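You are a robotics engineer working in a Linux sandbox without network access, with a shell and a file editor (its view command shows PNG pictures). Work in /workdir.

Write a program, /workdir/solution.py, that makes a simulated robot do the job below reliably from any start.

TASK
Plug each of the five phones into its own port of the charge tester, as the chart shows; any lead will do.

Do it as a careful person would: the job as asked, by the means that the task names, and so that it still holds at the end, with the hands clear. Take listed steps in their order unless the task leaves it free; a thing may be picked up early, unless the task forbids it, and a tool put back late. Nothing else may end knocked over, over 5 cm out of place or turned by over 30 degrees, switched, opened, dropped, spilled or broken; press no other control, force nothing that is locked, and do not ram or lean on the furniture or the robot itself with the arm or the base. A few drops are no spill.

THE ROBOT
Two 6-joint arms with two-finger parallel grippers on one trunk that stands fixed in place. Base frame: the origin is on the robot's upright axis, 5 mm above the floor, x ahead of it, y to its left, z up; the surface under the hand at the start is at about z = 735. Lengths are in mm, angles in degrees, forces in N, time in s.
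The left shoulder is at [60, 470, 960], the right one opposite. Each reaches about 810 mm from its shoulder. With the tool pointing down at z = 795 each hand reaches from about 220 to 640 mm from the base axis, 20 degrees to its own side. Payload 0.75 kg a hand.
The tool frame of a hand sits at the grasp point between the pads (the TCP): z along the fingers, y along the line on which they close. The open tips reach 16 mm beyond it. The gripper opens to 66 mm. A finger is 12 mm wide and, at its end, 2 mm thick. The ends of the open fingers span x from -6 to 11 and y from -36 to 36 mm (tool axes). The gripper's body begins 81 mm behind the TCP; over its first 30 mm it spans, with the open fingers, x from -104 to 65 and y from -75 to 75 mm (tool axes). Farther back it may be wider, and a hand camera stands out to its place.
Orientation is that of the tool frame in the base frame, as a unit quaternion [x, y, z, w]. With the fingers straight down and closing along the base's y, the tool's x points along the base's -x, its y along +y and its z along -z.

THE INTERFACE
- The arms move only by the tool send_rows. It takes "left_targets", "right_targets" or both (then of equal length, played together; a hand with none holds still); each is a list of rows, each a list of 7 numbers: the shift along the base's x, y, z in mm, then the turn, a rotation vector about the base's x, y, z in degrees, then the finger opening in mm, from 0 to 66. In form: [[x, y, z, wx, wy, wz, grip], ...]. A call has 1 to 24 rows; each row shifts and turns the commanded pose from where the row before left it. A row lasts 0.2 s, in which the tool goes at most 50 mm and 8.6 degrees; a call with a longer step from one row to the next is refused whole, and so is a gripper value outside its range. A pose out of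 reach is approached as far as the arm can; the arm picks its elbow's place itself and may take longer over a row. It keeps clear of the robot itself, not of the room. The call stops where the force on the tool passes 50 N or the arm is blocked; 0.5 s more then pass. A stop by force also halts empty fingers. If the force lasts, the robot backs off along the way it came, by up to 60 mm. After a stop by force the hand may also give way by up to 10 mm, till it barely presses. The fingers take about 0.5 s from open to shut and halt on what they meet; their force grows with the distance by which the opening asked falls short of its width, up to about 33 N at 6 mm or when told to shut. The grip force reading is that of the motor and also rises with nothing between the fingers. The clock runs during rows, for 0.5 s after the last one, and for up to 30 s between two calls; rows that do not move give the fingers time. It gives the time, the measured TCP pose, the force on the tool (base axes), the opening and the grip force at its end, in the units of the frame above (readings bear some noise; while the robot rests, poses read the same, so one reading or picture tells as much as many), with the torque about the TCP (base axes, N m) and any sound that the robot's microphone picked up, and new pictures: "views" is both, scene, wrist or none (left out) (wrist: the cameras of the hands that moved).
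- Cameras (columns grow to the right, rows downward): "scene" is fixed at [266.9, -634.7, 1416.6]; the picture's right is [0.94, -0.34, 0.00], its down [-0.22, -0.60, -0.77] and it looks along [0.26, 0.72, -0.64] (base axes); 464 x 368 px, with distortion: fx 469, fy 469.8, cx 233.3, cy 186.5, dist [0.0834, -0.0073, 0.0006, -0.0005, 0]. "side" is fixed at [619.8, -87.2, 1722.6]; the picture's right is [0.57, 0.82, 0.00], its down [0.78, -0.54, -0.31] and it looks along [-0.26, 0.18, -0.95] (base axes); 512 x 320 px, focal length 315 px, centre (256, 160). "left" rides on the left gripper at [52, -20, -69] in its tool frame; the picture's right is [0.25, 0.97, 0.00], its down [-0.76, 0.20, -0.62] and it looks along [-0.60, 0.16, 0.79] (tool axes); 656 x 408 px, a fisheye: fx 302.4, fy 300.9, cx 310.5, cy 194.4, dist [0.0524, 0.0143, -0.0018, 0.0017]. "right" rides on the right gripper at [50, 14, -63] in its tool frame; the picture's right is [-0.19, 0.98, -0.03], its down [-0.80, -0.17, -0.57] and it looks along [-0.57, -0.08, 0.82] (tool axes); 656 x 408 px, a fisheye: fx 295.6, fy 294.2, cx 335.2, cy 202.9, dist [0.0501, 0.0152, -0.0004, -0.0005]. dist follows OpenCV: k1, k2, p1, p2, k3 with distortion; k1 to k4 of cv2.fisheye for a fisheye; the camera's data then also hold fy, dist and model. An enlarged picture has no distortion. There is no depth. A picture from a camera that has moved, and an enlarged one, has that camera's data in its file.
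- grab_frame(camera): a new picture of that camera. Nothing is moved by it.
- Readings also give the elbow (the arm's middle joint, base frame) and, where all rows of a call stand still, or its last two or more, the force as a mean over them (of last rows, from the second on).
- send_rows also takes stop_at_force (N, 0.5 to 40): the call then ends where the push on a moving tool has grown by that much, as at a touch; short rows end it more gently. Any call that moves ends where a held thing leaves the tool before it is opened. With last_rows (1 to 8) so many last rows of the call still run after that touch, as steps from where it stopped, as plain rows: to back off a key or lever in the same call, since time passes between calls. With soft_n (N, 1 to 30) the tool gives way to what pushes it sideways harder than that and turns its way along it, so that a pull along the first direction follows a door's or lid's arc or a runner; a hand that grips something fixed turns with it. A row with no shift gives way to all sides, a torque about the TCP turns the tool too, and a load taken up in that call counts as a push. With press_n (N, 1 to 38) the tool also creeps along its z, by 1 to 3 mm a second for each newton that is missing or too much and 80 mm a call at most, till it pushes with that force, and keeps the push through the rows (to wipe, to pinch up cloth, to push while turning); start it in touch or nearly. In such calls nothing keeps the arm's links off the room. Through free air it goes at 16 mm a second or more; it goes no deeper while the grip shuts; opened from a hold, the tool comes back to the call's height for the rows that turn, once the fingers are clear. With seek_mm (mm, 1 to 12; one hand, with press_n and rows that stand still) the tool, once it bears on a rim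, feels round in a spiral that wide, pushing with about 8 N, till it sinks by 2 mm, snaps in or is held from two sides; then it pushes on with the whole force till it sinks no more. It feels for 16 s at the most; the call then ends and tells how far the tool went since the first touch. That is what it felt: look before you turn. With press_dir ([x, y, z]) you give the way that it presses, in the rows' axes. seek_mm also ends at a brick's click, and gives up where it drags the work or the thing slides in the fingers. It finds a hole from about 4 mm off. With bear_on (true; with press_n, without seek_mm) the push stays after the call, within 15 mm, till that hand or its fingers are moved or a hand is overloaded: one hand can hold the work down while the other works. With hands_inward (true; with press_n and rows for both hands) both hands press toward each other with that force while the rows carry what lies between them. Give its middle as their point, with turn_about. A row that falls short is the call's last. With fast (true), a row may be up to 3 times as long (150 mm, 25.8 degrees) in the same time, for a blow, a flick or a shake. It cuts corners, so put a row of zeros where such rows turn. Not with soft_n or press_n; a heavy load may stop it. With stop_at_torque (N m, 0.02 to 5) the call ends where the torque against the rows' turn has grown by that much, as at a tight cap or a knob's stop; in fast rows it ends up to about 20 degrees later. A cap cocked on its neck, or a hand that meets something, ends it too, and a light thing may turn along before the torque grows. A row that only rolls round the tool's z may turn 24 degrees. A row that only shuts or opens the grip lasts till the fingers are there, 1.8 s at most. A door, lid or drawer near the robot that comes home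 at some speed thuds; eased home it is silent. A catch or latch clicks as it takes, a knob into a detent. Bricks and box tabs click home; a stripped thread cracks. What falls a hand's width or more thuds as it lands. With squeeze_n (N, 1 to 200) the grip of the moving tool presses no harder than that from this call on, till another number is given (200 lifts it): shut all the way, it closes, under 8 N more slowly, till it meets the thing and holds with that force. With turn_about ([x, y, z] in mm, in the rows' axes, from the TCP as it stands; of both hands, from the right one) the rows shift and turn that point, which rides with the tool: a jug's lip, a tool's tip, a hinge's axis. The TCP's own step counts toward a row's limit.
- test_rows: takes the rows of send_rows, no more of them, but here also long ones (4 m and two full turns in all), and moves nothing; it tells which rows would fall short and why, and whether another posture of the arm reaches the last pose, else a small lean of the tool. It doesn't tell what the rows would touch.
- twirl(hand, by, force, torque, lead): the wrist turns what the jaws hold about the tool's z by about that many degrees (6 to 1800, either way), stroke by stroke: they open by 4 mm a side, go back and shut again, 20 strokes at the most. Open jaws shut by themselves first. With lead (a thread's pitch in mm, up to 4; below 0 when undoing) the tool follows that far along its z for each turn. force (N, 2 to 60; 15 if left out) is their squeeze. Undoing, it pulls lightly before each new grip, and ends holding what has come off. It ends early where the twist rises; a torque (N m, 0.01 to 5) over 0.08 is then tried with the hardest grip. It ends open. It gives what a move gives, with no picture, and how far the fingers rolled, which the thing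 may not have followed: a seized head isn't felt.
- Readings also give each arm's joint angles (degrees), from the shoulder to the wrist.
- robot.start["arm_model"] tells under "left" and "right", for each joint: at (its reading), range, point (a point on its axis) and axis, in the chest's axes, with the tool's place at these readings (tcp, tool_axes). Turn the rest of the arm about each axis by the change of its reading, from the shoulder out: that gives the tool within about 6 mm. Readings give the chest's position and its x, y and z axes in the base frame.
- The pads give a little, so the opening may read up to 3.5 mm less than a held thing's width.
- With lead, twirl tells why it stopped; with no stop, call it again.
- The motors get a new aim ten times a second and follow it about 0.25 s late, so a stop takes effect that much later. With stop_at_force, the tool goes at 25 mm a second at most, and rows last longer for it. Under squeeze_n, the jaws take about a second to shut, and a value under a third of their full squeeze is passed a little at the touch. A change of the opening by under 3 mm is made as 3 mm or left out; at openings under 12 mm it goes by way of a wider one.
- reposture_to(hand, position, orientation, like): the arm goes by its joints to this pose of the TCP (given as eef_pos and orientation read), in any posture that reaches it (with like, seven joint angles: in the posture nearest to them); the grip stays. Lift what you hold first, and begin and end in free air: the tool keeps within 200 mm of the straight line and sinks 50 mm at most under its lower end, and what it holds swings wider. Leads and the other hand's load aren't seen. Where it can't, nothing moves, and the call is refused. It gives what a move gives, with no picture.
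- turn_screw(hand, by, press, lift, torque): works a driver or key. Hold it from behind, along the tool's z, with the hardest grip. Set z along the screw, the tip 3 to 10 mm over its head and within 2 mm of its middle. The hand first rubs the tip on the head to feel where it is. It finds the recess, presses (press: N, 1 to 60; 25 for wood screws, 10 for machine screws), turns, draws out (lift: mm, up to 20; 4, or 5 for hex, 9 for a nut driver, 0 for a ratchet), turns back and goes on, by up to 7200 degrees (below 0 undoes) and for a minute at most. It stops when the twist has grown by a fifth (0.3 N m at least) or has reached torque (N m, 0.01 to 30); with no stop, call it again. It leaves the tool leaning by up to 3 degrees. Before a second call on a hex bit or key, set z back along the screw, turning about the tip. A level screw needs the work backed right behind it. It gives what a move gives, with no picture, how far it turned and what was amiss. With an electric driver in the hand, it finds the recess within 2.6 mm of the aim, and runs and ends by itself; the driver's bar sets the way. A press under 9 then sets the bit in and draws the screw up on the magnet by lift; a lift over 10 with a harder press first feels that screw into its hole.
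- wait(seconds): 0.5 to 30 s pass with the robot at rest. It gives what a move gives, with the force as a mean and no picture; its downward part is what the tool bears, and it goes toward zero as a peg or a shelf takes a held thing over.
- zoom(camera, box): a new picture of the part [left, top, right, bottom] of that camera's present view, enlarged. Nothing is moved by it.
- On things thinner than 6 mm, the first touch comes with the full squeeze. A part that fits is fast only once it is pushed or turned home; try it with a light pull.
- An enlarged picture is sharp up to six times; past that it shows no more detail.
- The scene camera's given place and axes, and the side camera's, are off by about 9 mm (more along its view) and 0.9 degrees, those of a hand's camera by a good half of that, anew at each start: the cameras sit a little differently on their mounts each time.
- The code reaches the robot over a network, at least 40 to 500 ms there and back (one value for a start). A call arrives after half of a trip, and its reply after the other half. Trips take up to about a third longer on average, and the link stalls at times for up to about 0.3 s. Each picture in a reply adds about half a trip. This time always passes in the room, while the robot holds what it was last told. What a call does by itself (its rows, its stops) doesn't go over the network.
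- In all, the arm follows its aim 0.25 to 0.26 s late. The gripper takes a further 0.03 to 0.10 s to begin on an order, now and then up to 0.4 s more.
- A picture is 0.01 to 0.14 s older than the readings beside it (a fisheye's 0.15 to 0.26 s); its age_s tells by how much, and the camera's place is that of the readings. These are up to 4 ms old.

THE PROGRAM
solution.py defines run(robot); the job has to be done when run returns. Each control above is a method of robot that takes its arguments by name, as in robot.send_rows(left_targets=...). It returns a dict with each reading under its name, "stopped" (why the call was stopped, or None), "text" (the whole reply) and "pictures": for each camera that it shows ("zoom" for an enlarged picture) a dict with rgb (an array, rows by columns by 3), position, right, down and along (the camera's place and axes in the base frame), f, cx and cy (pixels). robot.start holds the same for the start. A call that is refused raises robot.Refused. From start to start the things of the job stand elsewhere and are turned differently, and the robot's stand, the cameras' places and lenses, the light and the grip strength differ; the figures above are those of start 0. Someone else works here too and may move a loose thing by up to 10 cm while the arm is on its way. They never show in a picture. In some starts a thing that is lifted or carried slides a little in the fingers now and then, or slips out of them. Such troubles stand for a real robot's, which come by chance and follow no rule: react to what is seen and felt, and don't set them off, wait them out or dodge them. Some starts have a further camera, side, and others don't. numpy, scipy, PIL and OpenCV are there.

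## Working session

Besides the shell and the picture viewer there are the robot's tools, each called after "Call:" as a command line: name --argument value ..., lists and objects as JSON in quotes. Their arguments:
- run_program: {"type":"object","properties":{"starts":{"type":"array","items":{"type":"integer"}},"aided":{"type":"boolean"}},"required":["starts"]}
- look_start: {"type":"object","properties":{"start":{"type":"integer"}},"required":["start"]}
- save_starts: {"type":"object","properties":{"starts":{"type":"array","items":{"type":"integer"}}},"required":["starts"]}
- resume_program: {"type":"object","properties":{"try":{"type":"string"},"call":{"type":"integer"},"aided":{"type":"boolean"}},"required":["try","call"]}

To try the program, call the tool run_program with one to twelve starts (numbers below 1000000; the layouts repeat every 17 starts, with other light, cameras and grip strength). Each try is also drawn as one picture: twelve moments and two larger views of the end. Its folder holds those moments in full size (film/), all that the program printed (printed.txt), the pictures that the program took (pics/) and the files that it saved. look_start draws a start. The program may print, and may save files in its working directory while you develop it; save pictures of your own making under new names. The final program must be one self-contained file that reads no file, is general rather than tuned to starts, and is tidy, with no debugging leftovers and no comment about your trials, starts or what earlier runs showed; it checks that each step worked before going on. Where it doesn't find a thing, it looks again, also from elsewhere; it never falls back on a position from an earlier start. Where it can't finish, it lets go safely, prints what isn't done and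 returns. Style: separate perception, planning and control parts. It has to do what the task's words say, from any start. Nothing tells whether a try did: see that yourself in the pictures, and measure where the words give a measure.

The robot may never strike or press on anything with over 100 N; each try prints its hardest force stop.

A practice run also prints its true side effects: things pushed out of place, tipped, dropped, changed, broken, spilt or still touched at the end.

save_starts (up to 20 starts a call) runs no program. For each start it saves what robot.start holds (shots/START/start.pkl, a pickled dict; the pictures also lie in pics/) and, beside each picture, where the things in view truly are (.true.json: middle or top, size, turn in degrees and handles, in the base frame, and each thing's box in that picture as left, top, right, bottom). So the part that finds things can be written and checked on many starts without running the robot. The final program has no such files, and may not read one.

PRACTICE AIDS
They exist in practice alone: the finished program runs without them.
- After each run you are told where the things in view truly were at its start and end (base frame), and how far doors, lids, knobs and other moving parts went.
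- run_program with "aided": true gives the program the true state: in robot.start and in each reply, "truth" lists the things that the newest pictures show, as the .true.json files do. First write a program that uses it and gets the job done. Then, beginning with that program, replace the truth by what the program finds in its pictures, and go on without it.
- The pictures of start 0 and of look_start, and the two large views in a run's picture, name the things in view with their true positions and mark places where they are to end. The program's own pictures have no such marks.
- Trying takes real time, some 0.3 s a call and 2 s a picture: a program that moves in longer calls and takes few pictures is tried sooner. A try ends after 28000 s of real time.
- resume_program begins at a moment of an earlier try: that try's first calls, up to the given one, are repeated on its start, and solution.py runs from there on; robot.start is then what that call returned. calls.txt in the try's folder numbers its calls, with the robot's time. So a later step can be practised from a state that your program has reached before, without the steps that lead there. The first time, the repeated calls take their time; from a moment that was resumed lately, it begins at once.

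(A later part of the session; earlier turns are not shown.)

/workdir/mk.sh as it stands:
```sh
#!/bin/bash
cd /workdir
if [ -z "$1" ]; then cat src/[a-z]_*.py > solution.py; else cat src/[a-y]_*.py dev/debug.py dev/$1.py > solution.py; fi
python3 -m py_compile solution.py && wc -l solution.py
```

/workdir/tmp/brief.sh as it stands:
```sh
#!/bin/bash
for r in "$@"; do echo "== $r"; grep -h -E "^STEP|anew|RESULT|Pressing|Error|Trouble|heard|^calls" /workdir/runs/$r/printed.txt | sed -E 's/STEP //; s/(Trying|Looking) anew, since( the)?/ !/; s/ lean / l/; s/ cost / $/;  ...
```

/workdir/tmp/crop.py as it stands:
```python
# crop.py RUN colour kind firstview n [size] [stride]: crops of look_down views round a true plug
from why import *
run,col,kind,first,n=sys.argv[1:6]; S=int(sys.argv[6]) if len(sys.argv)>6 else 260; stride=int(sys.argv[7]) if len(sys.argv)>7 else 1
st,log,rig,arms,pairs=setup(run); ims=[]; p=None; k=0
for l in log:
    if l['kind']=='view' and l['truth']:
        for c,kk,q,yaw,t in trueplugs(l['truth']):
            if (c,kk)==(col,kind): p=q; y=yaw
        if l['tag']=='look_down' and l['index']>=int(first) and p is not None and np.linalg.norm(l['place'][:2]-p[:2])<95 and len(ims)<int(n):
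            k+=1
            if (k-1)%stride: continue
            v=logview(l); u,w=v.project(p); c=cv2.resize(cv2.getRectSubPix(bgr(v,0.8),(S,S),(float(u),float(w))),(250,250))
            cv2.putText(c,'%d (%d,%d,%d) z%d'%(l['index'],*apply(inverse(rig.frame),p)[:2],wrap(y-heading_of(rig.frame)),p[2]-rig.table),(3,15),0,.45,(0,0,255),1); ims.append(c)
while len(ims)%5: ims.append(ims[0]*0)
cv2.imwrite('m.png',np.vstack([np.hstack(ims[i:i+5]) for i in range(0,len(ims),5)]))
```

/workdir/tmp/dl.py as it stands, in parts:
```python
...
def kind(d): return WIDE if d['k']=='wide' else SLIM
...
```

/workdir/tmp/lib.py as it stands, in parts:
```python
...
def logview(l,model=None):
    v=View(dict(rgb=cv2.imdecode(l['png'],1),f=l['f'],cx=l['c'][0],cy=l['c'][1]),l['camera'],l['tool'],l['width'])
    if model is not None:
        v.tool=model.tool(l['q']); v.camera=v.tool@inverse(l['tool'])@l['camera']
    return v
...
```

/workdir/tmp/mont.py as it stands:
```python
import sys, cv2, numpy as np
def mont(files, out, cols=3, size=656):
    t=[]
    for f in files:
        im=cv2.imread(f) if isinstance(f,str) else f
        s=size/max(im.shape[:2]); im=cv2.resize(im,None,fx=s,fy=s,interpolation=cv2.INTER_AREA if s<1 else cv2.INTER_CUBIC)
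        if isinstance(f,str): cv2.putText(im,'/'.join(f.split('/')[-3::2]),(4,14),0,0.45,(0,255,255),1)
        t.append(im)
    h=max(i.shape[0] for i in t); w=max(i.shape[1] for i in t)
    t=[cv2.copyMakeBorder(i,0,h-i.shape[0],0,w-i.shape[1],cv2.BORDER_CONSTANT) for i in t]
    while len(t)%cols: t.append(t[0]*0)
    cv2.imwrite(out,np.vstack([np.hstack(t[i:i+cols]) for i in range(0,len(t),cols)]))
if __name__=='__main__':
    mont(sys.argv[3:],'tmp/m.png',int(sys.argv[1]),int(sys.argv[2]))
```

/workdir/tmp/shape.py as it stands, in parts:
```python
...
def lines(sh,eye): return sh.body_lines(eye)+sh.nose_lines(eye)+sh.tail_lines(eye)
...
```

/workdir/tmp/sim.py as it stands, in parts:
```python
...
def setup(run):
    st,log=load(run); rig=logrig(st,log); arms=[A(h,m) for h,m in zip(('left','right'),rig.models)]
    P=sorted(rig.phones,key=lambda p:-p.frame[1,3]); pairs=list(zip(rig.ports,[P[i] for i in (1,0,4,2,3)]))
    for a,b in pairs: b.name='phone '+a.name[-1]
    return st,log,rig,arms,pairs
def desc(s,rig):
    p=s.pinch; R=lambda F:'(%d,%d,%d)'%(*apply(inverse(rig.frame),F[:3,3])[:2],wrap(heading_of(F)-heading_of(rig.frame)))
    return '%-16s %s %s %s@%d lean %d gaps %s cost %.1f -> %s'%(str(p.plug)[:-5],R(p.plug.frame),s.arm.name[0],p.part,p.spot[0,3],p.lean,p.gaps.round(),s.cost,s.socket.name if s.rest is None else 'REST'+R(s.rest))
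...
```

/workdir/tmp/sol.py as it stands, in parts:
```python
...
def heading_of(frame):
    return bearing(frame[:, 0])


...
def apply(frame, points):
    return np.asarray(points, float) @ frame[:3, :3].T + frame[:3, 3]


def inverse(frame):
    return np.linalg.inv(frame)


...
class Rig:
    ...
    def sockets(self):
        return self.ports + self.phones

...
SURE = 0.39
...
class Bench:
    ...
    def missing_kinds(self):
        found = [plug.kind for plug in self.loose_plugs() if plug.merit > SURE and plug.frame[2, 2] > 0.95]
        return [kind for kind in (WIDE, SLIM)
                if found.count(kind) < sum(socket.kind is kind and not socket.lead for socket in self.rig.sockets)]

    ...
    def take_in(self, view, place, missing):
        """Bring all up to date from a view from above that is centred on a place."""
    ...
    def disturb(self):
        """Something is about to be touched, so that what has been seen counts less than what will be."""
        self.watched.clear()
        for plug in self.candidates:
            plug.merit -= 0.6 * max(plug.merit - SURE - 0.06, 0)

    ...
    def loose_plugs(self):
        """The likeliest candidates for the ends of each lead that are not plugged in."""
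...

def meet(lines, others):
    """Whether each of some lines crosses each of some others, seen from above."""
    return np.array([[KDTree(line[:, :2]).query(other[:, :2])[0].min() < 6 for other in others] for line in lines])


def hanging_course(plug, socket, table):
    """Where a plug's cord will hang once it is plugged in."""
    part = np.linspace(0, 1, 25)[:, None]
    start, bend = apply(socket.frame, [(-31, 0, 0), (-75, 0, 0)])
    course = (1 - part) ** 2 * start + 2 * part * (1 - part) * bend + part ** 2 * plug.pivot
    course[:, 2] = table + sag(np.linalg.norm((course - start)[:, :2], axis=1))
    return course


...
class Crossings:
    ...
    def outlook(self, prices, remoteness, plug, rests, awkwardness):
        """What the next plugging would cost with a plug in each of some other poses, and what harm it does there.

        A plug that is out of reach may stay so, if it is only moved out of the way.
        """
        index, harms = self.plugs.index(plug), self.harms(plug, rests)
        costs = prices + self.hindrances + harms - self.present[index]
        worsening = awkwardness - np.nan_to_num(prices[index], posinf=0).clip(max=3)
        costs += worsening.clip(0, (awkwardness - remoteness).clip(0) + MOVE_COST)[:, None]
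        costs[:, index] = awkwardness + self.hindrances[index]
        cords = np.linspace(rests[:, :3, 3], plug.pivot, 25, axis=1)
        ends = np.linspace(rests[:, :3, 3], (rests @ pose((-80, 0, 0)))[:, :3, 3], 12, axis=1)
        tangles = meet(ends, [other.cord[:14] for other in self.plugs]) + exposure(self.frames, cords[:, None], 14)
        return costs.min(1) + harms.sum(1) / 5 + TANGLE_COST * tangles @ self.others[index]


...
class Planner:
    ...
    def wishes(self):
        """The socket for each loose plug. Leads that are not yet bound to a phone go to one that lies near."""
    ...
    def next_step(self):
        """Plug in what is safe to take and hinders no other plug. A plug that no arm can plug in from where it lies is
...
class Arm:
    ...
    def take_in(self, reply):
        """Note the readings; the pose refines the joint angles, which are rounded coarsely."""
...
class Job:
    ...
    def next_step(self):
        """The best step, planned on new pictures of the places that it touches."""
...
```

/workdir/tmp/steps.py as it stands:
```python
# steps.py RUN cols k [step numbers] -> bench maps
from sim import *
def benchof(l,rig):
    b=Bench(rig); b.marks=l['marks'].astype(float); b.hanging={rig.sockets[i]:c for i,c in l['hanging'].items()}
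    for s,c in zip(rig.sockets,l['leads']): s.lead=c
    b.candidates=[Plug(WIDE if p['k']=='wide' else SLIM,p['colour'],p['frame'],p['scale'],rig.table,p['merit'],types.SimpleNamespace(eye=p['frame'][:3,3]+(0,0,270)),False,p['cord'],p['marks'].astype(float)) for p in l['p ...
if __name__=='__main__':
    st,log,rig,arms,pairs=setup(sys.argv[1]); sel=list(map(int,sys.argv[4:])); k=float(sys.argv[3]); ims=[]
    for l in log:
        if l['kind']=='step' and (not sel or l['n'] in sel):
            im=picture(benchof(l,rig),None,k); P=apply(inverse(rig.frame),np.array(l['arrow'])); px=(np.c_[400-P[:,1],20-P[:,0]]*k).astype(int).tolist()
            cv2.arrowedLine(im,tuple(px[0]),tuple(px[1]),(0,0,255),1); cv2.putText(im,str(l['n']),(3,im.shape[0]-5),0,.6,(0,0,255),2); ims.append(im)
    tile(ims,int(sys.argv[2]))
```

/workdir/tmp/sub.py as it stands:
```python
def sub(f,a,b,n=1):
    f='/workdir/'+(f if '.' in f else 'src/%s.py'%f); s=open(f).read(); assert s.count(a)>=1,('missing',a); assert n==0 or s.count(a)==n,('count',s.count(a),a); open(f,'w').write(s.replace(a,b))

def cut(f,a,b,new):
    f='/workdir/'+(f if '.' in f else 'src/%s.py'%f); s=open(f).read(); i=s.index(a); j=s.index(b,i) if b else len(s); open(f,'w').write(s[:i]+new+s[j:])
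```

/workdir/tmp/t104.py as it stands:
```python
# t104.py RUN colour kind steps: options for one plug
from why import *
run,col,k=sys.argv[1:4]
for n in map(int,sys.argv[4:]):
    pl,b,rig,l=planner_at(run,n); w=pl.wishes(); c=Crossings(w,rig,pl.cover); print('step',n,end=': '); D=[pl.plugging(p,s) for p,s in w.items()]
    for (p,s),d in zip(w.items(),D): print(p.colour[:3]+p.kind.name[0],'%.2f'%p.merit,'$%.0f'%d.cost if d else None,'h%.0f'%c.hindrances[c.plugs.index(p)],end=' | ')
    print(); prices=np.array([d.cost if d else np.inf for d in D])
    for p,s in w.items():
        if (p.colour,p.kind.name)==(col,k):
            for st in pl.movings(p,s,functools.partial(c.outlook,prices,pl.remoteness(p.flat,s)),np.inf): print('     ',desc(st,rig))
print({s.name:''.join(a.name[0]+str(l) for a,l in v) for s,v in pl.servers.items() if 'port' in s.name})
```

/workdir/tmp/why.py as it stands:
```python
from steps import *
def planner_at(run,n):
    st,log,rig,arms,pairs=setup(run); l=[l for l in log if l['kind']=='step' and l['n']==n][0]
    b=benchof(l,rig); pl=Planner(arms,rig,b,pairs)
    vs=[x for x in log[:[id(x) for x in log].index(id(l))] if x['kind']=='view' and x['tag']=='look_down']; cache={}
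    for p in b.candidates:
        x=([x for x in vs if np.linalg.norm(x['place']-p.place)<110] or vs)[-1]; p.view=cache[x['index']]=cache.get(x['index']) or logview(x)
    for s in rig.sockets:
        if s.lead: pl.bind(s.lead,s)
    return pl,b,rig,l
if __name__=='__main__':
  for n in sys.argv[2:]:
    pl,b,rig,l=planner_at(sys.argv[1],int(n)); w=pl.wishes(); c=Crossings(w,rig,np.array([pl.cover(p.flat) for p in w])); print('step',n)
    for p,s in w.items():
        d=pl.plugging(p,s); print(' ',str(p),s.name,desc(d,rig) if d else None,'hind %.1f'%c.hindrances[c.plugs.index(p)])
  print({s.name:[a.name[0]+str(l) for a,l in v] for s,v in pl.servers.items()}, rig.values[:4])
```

```bash
cd /workdir/tmp && python3 - <<'E'
from sub import *
cut('e_plan','def meet(','def hanging_course','''def meet(lines, others, doubt=6):
    """How surely each of some lines crosses each of some others, seen from above."""
    gaps = [KDTree(other[:, :2]).query(lines[..., :2])[0].min(1) for other in others]
    return np.interp(np.transpose(gaps), (3, 3 + doubt), (1, 0))


''')
sub('e_plan',"meet(ends, [other.cord[:14] for other in self.plugs]) +","meet(ends, [other.cord[:14] for other in self.plugs], 22) +")
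E
cat > t113.py <<'E'
# t113.py RUN steps: next step with weak merits raised
from why import *
run=sys.argv[1]
for n in sys.argv[2:]:
    pl,b,rig,l=planner_at(run,int(n))
    for p in b.candidates: p.merit+=0.12
    t=time.time(); s=pl.next_step(); print(run[-3:],n,desc(s,rig),'%.0fs'%(time.time()-t),flush=True)
E
python3 -c "import lib"; (python3 t113.py 035_start208 4 5 6 7 8 > o1.txt 2>&1 & (python3 t113.py 035_start216 11 12; python3 t113.py 034_start191 3 4 5 6 7 8 9 10) > o2.txt 2>&1; wait; cat o1.txt o2.txt; W=95 ./brief.sh 034_start191 | head -13); python3 t104.py 035_start208 black wide 4 8
```

```text
208 4 purple wide      (-57,-130,7) r body@-3 lean 22 gaps [16. 16.] cost 4.9 -> REST(-50,-183,-11) 5s
208 5 green slim       (-56,-72,-24) r body@-3 lean 28 gaps [16. 16.] cost 2.8 -> phone 5 5s
208 6 white slim       (-36,197,4) l body@-7 lean 22 gaps [16.  5.] cost 5.5 -> phone 2 4s
208 7 green wide       (-15,-56,-56) l cord@-67 lean 12 gaps [16. 16.] cost 6.4 -> REST(-58,-78,-65) 3s
208 8 black wide       (-13,-4,-63) l cord@-52 lean 25 gaps [16. 16.] cost 11.8 -> REST(-63,-21,-79) 3s
216 11 black wide       (-42,71,-36) l body@-3 lean 42 gaps [16. 16.] cost 6.5 -> REST(-148,-15,-83) 2s
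216 12 black wide       (-148,-16,-95) r body@-3 lean 28 gaps [16. 16.] cost 6.8 -> port 4 2s
191 3 black slim       (-107,21,29) l body@-3 lean 28 gaps [16. 16.] cost 3.5 -> phone 4 5s
191 4 purple wide      (-58,-130,9) r cord@-36 lean 12 gaps [16. 16.] cost 6.5 -> REST(-74,-167,-3) 4s
191 5 green slim       (-54,-71,-26) r body@-3 lean 28 gaps [16. 16.] cost 2.6 -> phone 5 4s
191 6 white slim       (-35,197,4) l body@-3 lean 22 gaps [16.  3.] cost 7.6 -> phone 2 3s
191 7 white slim       (-35,197,5) l body@-7 lean 22 gaps [16.  6.] cost 5.3 -> phone 2 4s
191 8 green wide       (-54,-52,-46) l cord@-36 lean 12 gaps [16. 16.] cost 9.9 -> REST(-73,-48,-49) 3s
191 9 green wide       (-85,-50,-64) l cord@-36 lean 12 gaps [16. 16.] cost 10.8 -> REST(-117,-31,-68) 3s
191 10 green wide       (-126,-13,-62) r body@-3 lean 10 gaps [16. 16.] cost 2.7 -> port 5 3s
== 034_start191
0 v42 purple-s.60 (-84,-204,7) r b l28 $0.2>ph3
1 v48 black-s.49 (-66,13,24) l body@0 l28 [16.  5.] $4.8>ph4
 ! a finger did not get down beside the black slim plug.
2 v52 black-s.56 (-66,13,23) l cord@-35 l12 [16. 13.] $6.6>(-102,19,32)
3 v54 black-s.55 (-107,21,29) l b l22 $3.7>ph4
4 v67 purple-w.69 (-58,-130,9) r cord@-36 l12 $6.5>(-74,-167,-3)
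5 v69 green-s.67 (-54,-71,-26) r b l28 $2.6>ph5
6 v75 green-w.50 (-14,-50,-58) l cord@-83 l12 $4.8>(-53,-68,-60)
7 v77 white-s.58 (-35,197,5) l body@-7 l22 [16.  6.] $5.3>ph2
8 v84 green-w.61 (-54,-52,-46) r cord@-36 l0 $8.9>(-73,-48,-49)
9 v85 green-w.62 (-85,-50,-64) l cord@-36 l0 $10.5>(-117,-31,-68)
10 v86 green-w.65 (-126,-13,-62) r b l10 $2.4>p5
step 4: blaw 0.51 $0 h21 | bluw 0.73 $0 h14 | blus 0.59 $0 h26 | gres 0.71 $0 h11 | grew 0.67 $0 h21 | purw 0.66 $0 h31 | whis 0.62 $2 h5 | whiw 0.60 $7 h32 | 
      black wide       (-29,1,-46) l body@-3 lean 22 gaps [16. 16.] cost 10.2 -> REST(-78,20,-50)
step 8: blaw 0.28 None h7 | blus 0.76 $0 h19 | bluw 0.69 $0 h15 | purw 0.65 $0 h16 | whiw 0.67 $0 h30 | 
      black wide       (-13,-4,-63) l cord@-52 lean 25 gaps [16. 16.] cost 12.3 -> REST(-63,-21,-79)
{'port 1': 'l28l22l34l16l40l45l10', 'port 2': 'l28l22l34l16l40l45l10', 'port 3': 'l28l22l34l16l40l45l10r28r34r40r45', 'port 4': 'l28l22l34l40l45r28r22r34r16r40r45', 'port 5': 'l40l45r28r22r34r16r40r45r10'}
```

```bash
cd /workdir/tmp && python3 - <<'E'
import sys; sys.argv=['x']
from why import *
pl,b,rig,l=planner_at('035_start216',11); R=lambda p: apply(inverse(rig.frame),p)[...,:2].round().astype(int).tolist()
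for p in pl.wishes(): print(p,R(p.place),round(heading_of(p.frame)-heading_of(rig.frame)),R(p.cord[::4]))
E
```

```text
black wide plug [-43, 71] -36 [[-59, 83], [-84, 102], [-111, 119], [-141, 130], [-171, 142], [-202, 149]]
blue wide plug [-127, 34] -81 [[-130, 54], [-132, 85], [-135, 117], [-143, 148], [-151, 179], [-159, 210]]
white wide plug [-108, 368] 25 [[-126, 360], [-155, 347], [-185, 335], [-209, 315], [-231, 292], [-236, 260]]
```

```bash
cd /workdir/tmp && cat > t114.py <<'E'
# t114.py RUN step lastview: replay the look_down views from a step on with the present Bench
from why import *
run,n,last=sys.argv[1],int(sys.argv[2]),int(sys.argv[3])
st,log,rig0,arms,pairs=setup(run); pl,b,rig,l=planner_at(run,n); b.last_seen={str(p):p for p in b.loose_plugs() if p.merit>0.44}
i=[k for k,x in enumerate(log) if x['kind']=='step' and x['n']==n][0]; R=lambda p: '(%d,%d)'%tuple(apply(inverse(rig.frame),p)[:2])
for k,x in enumerate(log[i:],i):
    if x['kind']=='step':
        nxt=next((y for y in log[k+1:] if y['kind']=='step'),x); b.disturb(); b.hanging={rig.sockets[j]:c for j,c in nxt['hanging'].items()}
        for s,c in zip(rig.sockets,nxt['leads']): s.lead=c
    if x['kind']=='view' and x['tag']=='look_down':
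        if x['index']>last: break
        b.take_in(logview(x),x['place'],b.missing_kinds()); print(x['index'],R(x['place']),' '.join('%s%s%s%.2f'%(p.colour[:3],p.kind.name[0],R(p.place),p.merit) for p in b.loose_plugs() if p.colour==sys.argv[4] or p.merit<0.42),flush=True)
E
(python3 t114.py 035_start208 5 112 black > o1.txt 2>&1 & python3 t114.py 035_start216 12 129 black > o2.txt 2>&1; wait; cat o1.txt o2.txt)
```

```text
78 (-36,-38) blaw(-16,-2)0.45 yelw(6,190)0.31
79 (-36,196) blaw(-16,-2)0.45
84 (-11,187) blaw(-16,-2)0.45
85 (-15,-57) blaw(-16,-2)0.44
86 (-61,2) blaw(-16,-2)0.39
92 (-50,-217) blaw(-16,-2)0.39
93 (-50,-97) blaw(-16,-2)0.39
94 (-50,22) blaw(-13,-4)0.33
95 (-50,142) blaw(-13,-4)0.33
96 (-50,262) blaw(-13,-4)0.33
97 (-50,382) blaw(-13,-4)0.33
98 (-13,-4) blaw(-13,-4)0.29
103 (-136,132) blaw(-13,-4)0.29
108 (-100,149) blaw(-13,-4)0.29
111 (-97,151) blaw(-13,-4)0.29
112 (-34,194) blaw(-13,-4)0.29
109 (-148,-16) 
110 (-108,368) 
111 (-92,20) blaw(-167,111)0.30
112 (-68,67) blaw(-167,113)0.33
115 (-162,20) blaw(-167,114)0.38
120 (-167,114) blaw(-41,-5)0.45
121 (-37,-5) blaw(-36,-10)0.43
122 (-98,83) blaw(-36,-10)0.43
126 (-36,-10) blaw(-172,-65)0.37
127 (-65,35) blaw(-172,-65)0.37
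128 (-172,-65) blaw(-37,-4)0.31
129 (-114,79) blaw(-41,-1)0.39
```

```bash
cd /workdir && grep -E "^  top .*bla-w" runs/035_start208/printed.txt | head -24 | sed -E 's/^  top ([0-9]+).*(bla-w!?:[0-9.]+).*/\1 \2/' | tr '\n' ' '; cd tmp; python3 crop.py 035_start208 black wide 72 10 300 1
```

```text
36 bla-w:0.53 37 bla-w:0.58 47 bla-w:0.57 51 bla-w:0.60 54 bla-w:0.64 60 bla-w:0.38 62 bla-w!:0.34 63 bla-w!:0.30 72 bla-w:0.42 78 bla-w:0.45 85 bla-w:0.44 86 bla-w:0.39 94 bla-w:0.34 98 bla-w:0.28 103 bla-w!:0.32 108 bla-w!:0.29 111 bla-w!:0.28 119 bla-w!:0.34 120 bla-w!:0.35 121 bla-w!:0.39 134 bla-w!:0.31 138 bla-w!:0.33 140 bla-w!:0.40 141 bla-w!:0.30 
```

View /workdir/tmp/m.png

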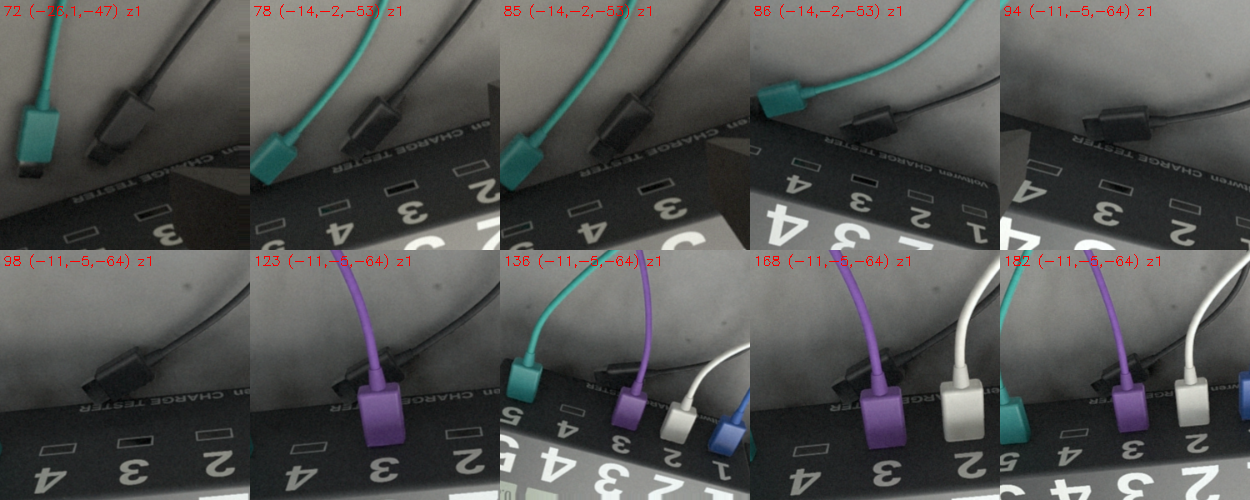

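```bash
cd /workdir/tmp && python3 -c "
from sub import *
sub('d_find','plug.merit > SURE + 0.11','plug.merit > SURE + 0.08')
import lib"; (python3 t114.py 035_start208 3 123 black > o1.txt 2>&1 & python3 t114.py 034_start191 3 110 black > o2.txt 2>&1; wait; cat o1.txt | tr '\n' '|'; echo; cat o2.txt | tr '\n' '|')
```

```text
60 (-72,-7) blaw(-28,1)0.42 yelw(6,190)0.31|61 (-169,-207) blaw(-28,1)0.42 yelw(6,190)0.31|62 (-170,-87) blaw(-28,1)0.42 yelw(6,190)0.31|63 (-169,32) blaw(-29,1)0.54 yelw(6,190)0.31|64 (-170,152) blaw(-29,1)0.54 yelw(6,190)0.31|65 (-169,272) blaw(-29,1)0.54 yelw(6,190)0.31|66 (-170,392) blaw(-29,1)0.54 yelw(6,190)0.31|67 (-58,-129) blaw(-29,1)0.54 yelw(6,190)0.31|68 (-50,-183) blaw(-29,1)0.54 yelw(6,190)0.31|71 (-50,-183) blaw(-29,1)0.49 yelw(6,190)0.31|72 (-56,-72) blaw(-28,0)0.55 yelw(6,190)0.31|78 (-36,-38) blaw(-16,-2)0.54 yelw(6,190)0.31|79 (-36,196) blaw(-16,-2)0.54 yelw(6,191)0.31|84 (-11,187) blaw(-16,-2)0.49|85 (-15,-57) blaw(-16,-2)0.56|86 (-61,2) blaw(-16,-2)0.51|92 (-50,-217) blaw(-16,-2)0.47|93 (-50,-97) blaw(-16,-2)0.47|94 (-50,22) blaw(-13,-4)0.45|95 (-50,142) blaw(-13,-4)0.45|96 (-50,262) blaw(-13,-4)0.45|97 (-50,382) blaw(-13,-4)0.45|98 (-13,-4) blaw(-13,-4)0.41|103 (-136,132) blaw(-13,-4)0.41|108 (-100,149) blaw(-13,-4)0.41|111 (-97,151) blaw(-13,-4)0.41|112 (-34,194) blaw(-13,-4)0.41|113 (-50,260) blaw(-13,-4)0.41|116 (-50,260) blaw(-13,-4)0.41|117 (-129,-307) blaw(-13,-4)0.41|118 (-130,-187) blaw(-13,-4)0.41|119 (-129,-67) blaw(-13,-4)0.41|120 (-130,52) blaw(-13,-4)0.41|121 (-129,172) blaw(-13,-4)0.41|122 (-130,292) blaw(-13,-4)0.41|123 (-13,-4) blaw(-13,-5)0.33|
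58 (-75,-6) blaw(-42,3)0.52|59 (-170,-207) blaw(-42,3)0.52|60 (-170,-87) blaw(-42,3)0.52|61 (-170,32) blaw(-42,4)0.53|62 (-170,152) blaw(-42,4)0.53|63 (-170,272) blaw(-42,4)0.53|64 (-170,392) blaw(-42,4)0.53|65 (-80,35) blaw(-42,3)0.52|66 (-59,-130) blaw(-42,3)0.52|67 (-74,-167) blaw(-42,3)0.48|68 (-54,-71) blaw(-42,3)0.59|73 (-37,-36) blaw(-21,-4)0.46|74 (-64,16) blaw(-20,-4)0.46|75 (-53,-68) blaw(-19,-5)0.49|76 (-35,197) blaw(-19,-5)0.49|81 (-10,188) blaw(-19,-5)0.47|82 (-98,154) blaw(-19,-5)0.47|83 (-54,-53) blaw(-19,-5)0.56|84 (-73,-48) blaw(-19,-5)0.56|85 (-117,-31) blaw(-20,-5)0.64|90 (-20,-5) blaw(-10,-4)0.40|91 (-83,-178) blaw(-10,-4)0.40|92 (-102,-181) blaw(-10,-4)0.40|93 (-128,-181) blaw(-10,-4)0.40|94 (-98,153) blaw(-10,-4)0.40|97 (-140,124) blaw(-10,-4)0.40|98 (-64,164) blaw(-10,-4)0.40|99 (-50,-217) blaw(-10,-4)0.40|100 (-50,-97) blaw(-10,-4)0.40|101 (-50,22) blaw(-10,-3)0.41|102 (-50,142) blaw(-10,-3)0.41 bluw(-114,149)0.29|103 (-50,262) blaw(-10,-3)0.41 bluw(-114,149)0.29|104 (-50,382) blaw(-10,-3)0.41 bluw(-114,149)0.29|105 (-121,147) blaw(-10,-3)0.41|106 (-188,136) blaw(-10,-3)0.41|107 (-66,163) blaw(-10,-3)0.41|108 (-130,-307) blaw(-10,-3)0.41|109 (-130,-187) blaw(-10,-3)0.41|110 (-130,-67) blaw(-11,-4)0.43|
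```

```bash
cd /workdir && cat dev/e12.py; ./mk.sh e12 && rm -rf src_v11 && cp -r src src_v11; awk 'length>120{print FILENAME": "FNR}' src/*.py
```

```text
def body(robot):
    arms=[Arm(robot,'left'),Arm(robot,'right')]
    for a in arms: a.park()
    job=Job(arms); rig=job.rig
    print('rig',rig.values[:7],'table %.1f'%rig.table,'chart',[int(apply(inverse(rig.frame),p.frame[:3,3])[1]) for _,p in job.pairs])
    LOG.append(dict(kind='rig',values=rig.values,errors=[a.model.errors for a in arms],mounts=[a.mount for a in arms]))
    job.finish()
    for a in arms: a.park()
    print('RESULT empty',[s.name for s in rig.sockets if not s.home],'steps',job.steps,'sweeps',job.sweeps,[(a.lead,b.lead) for a,b in job.pairs])
2502 solution.py
```

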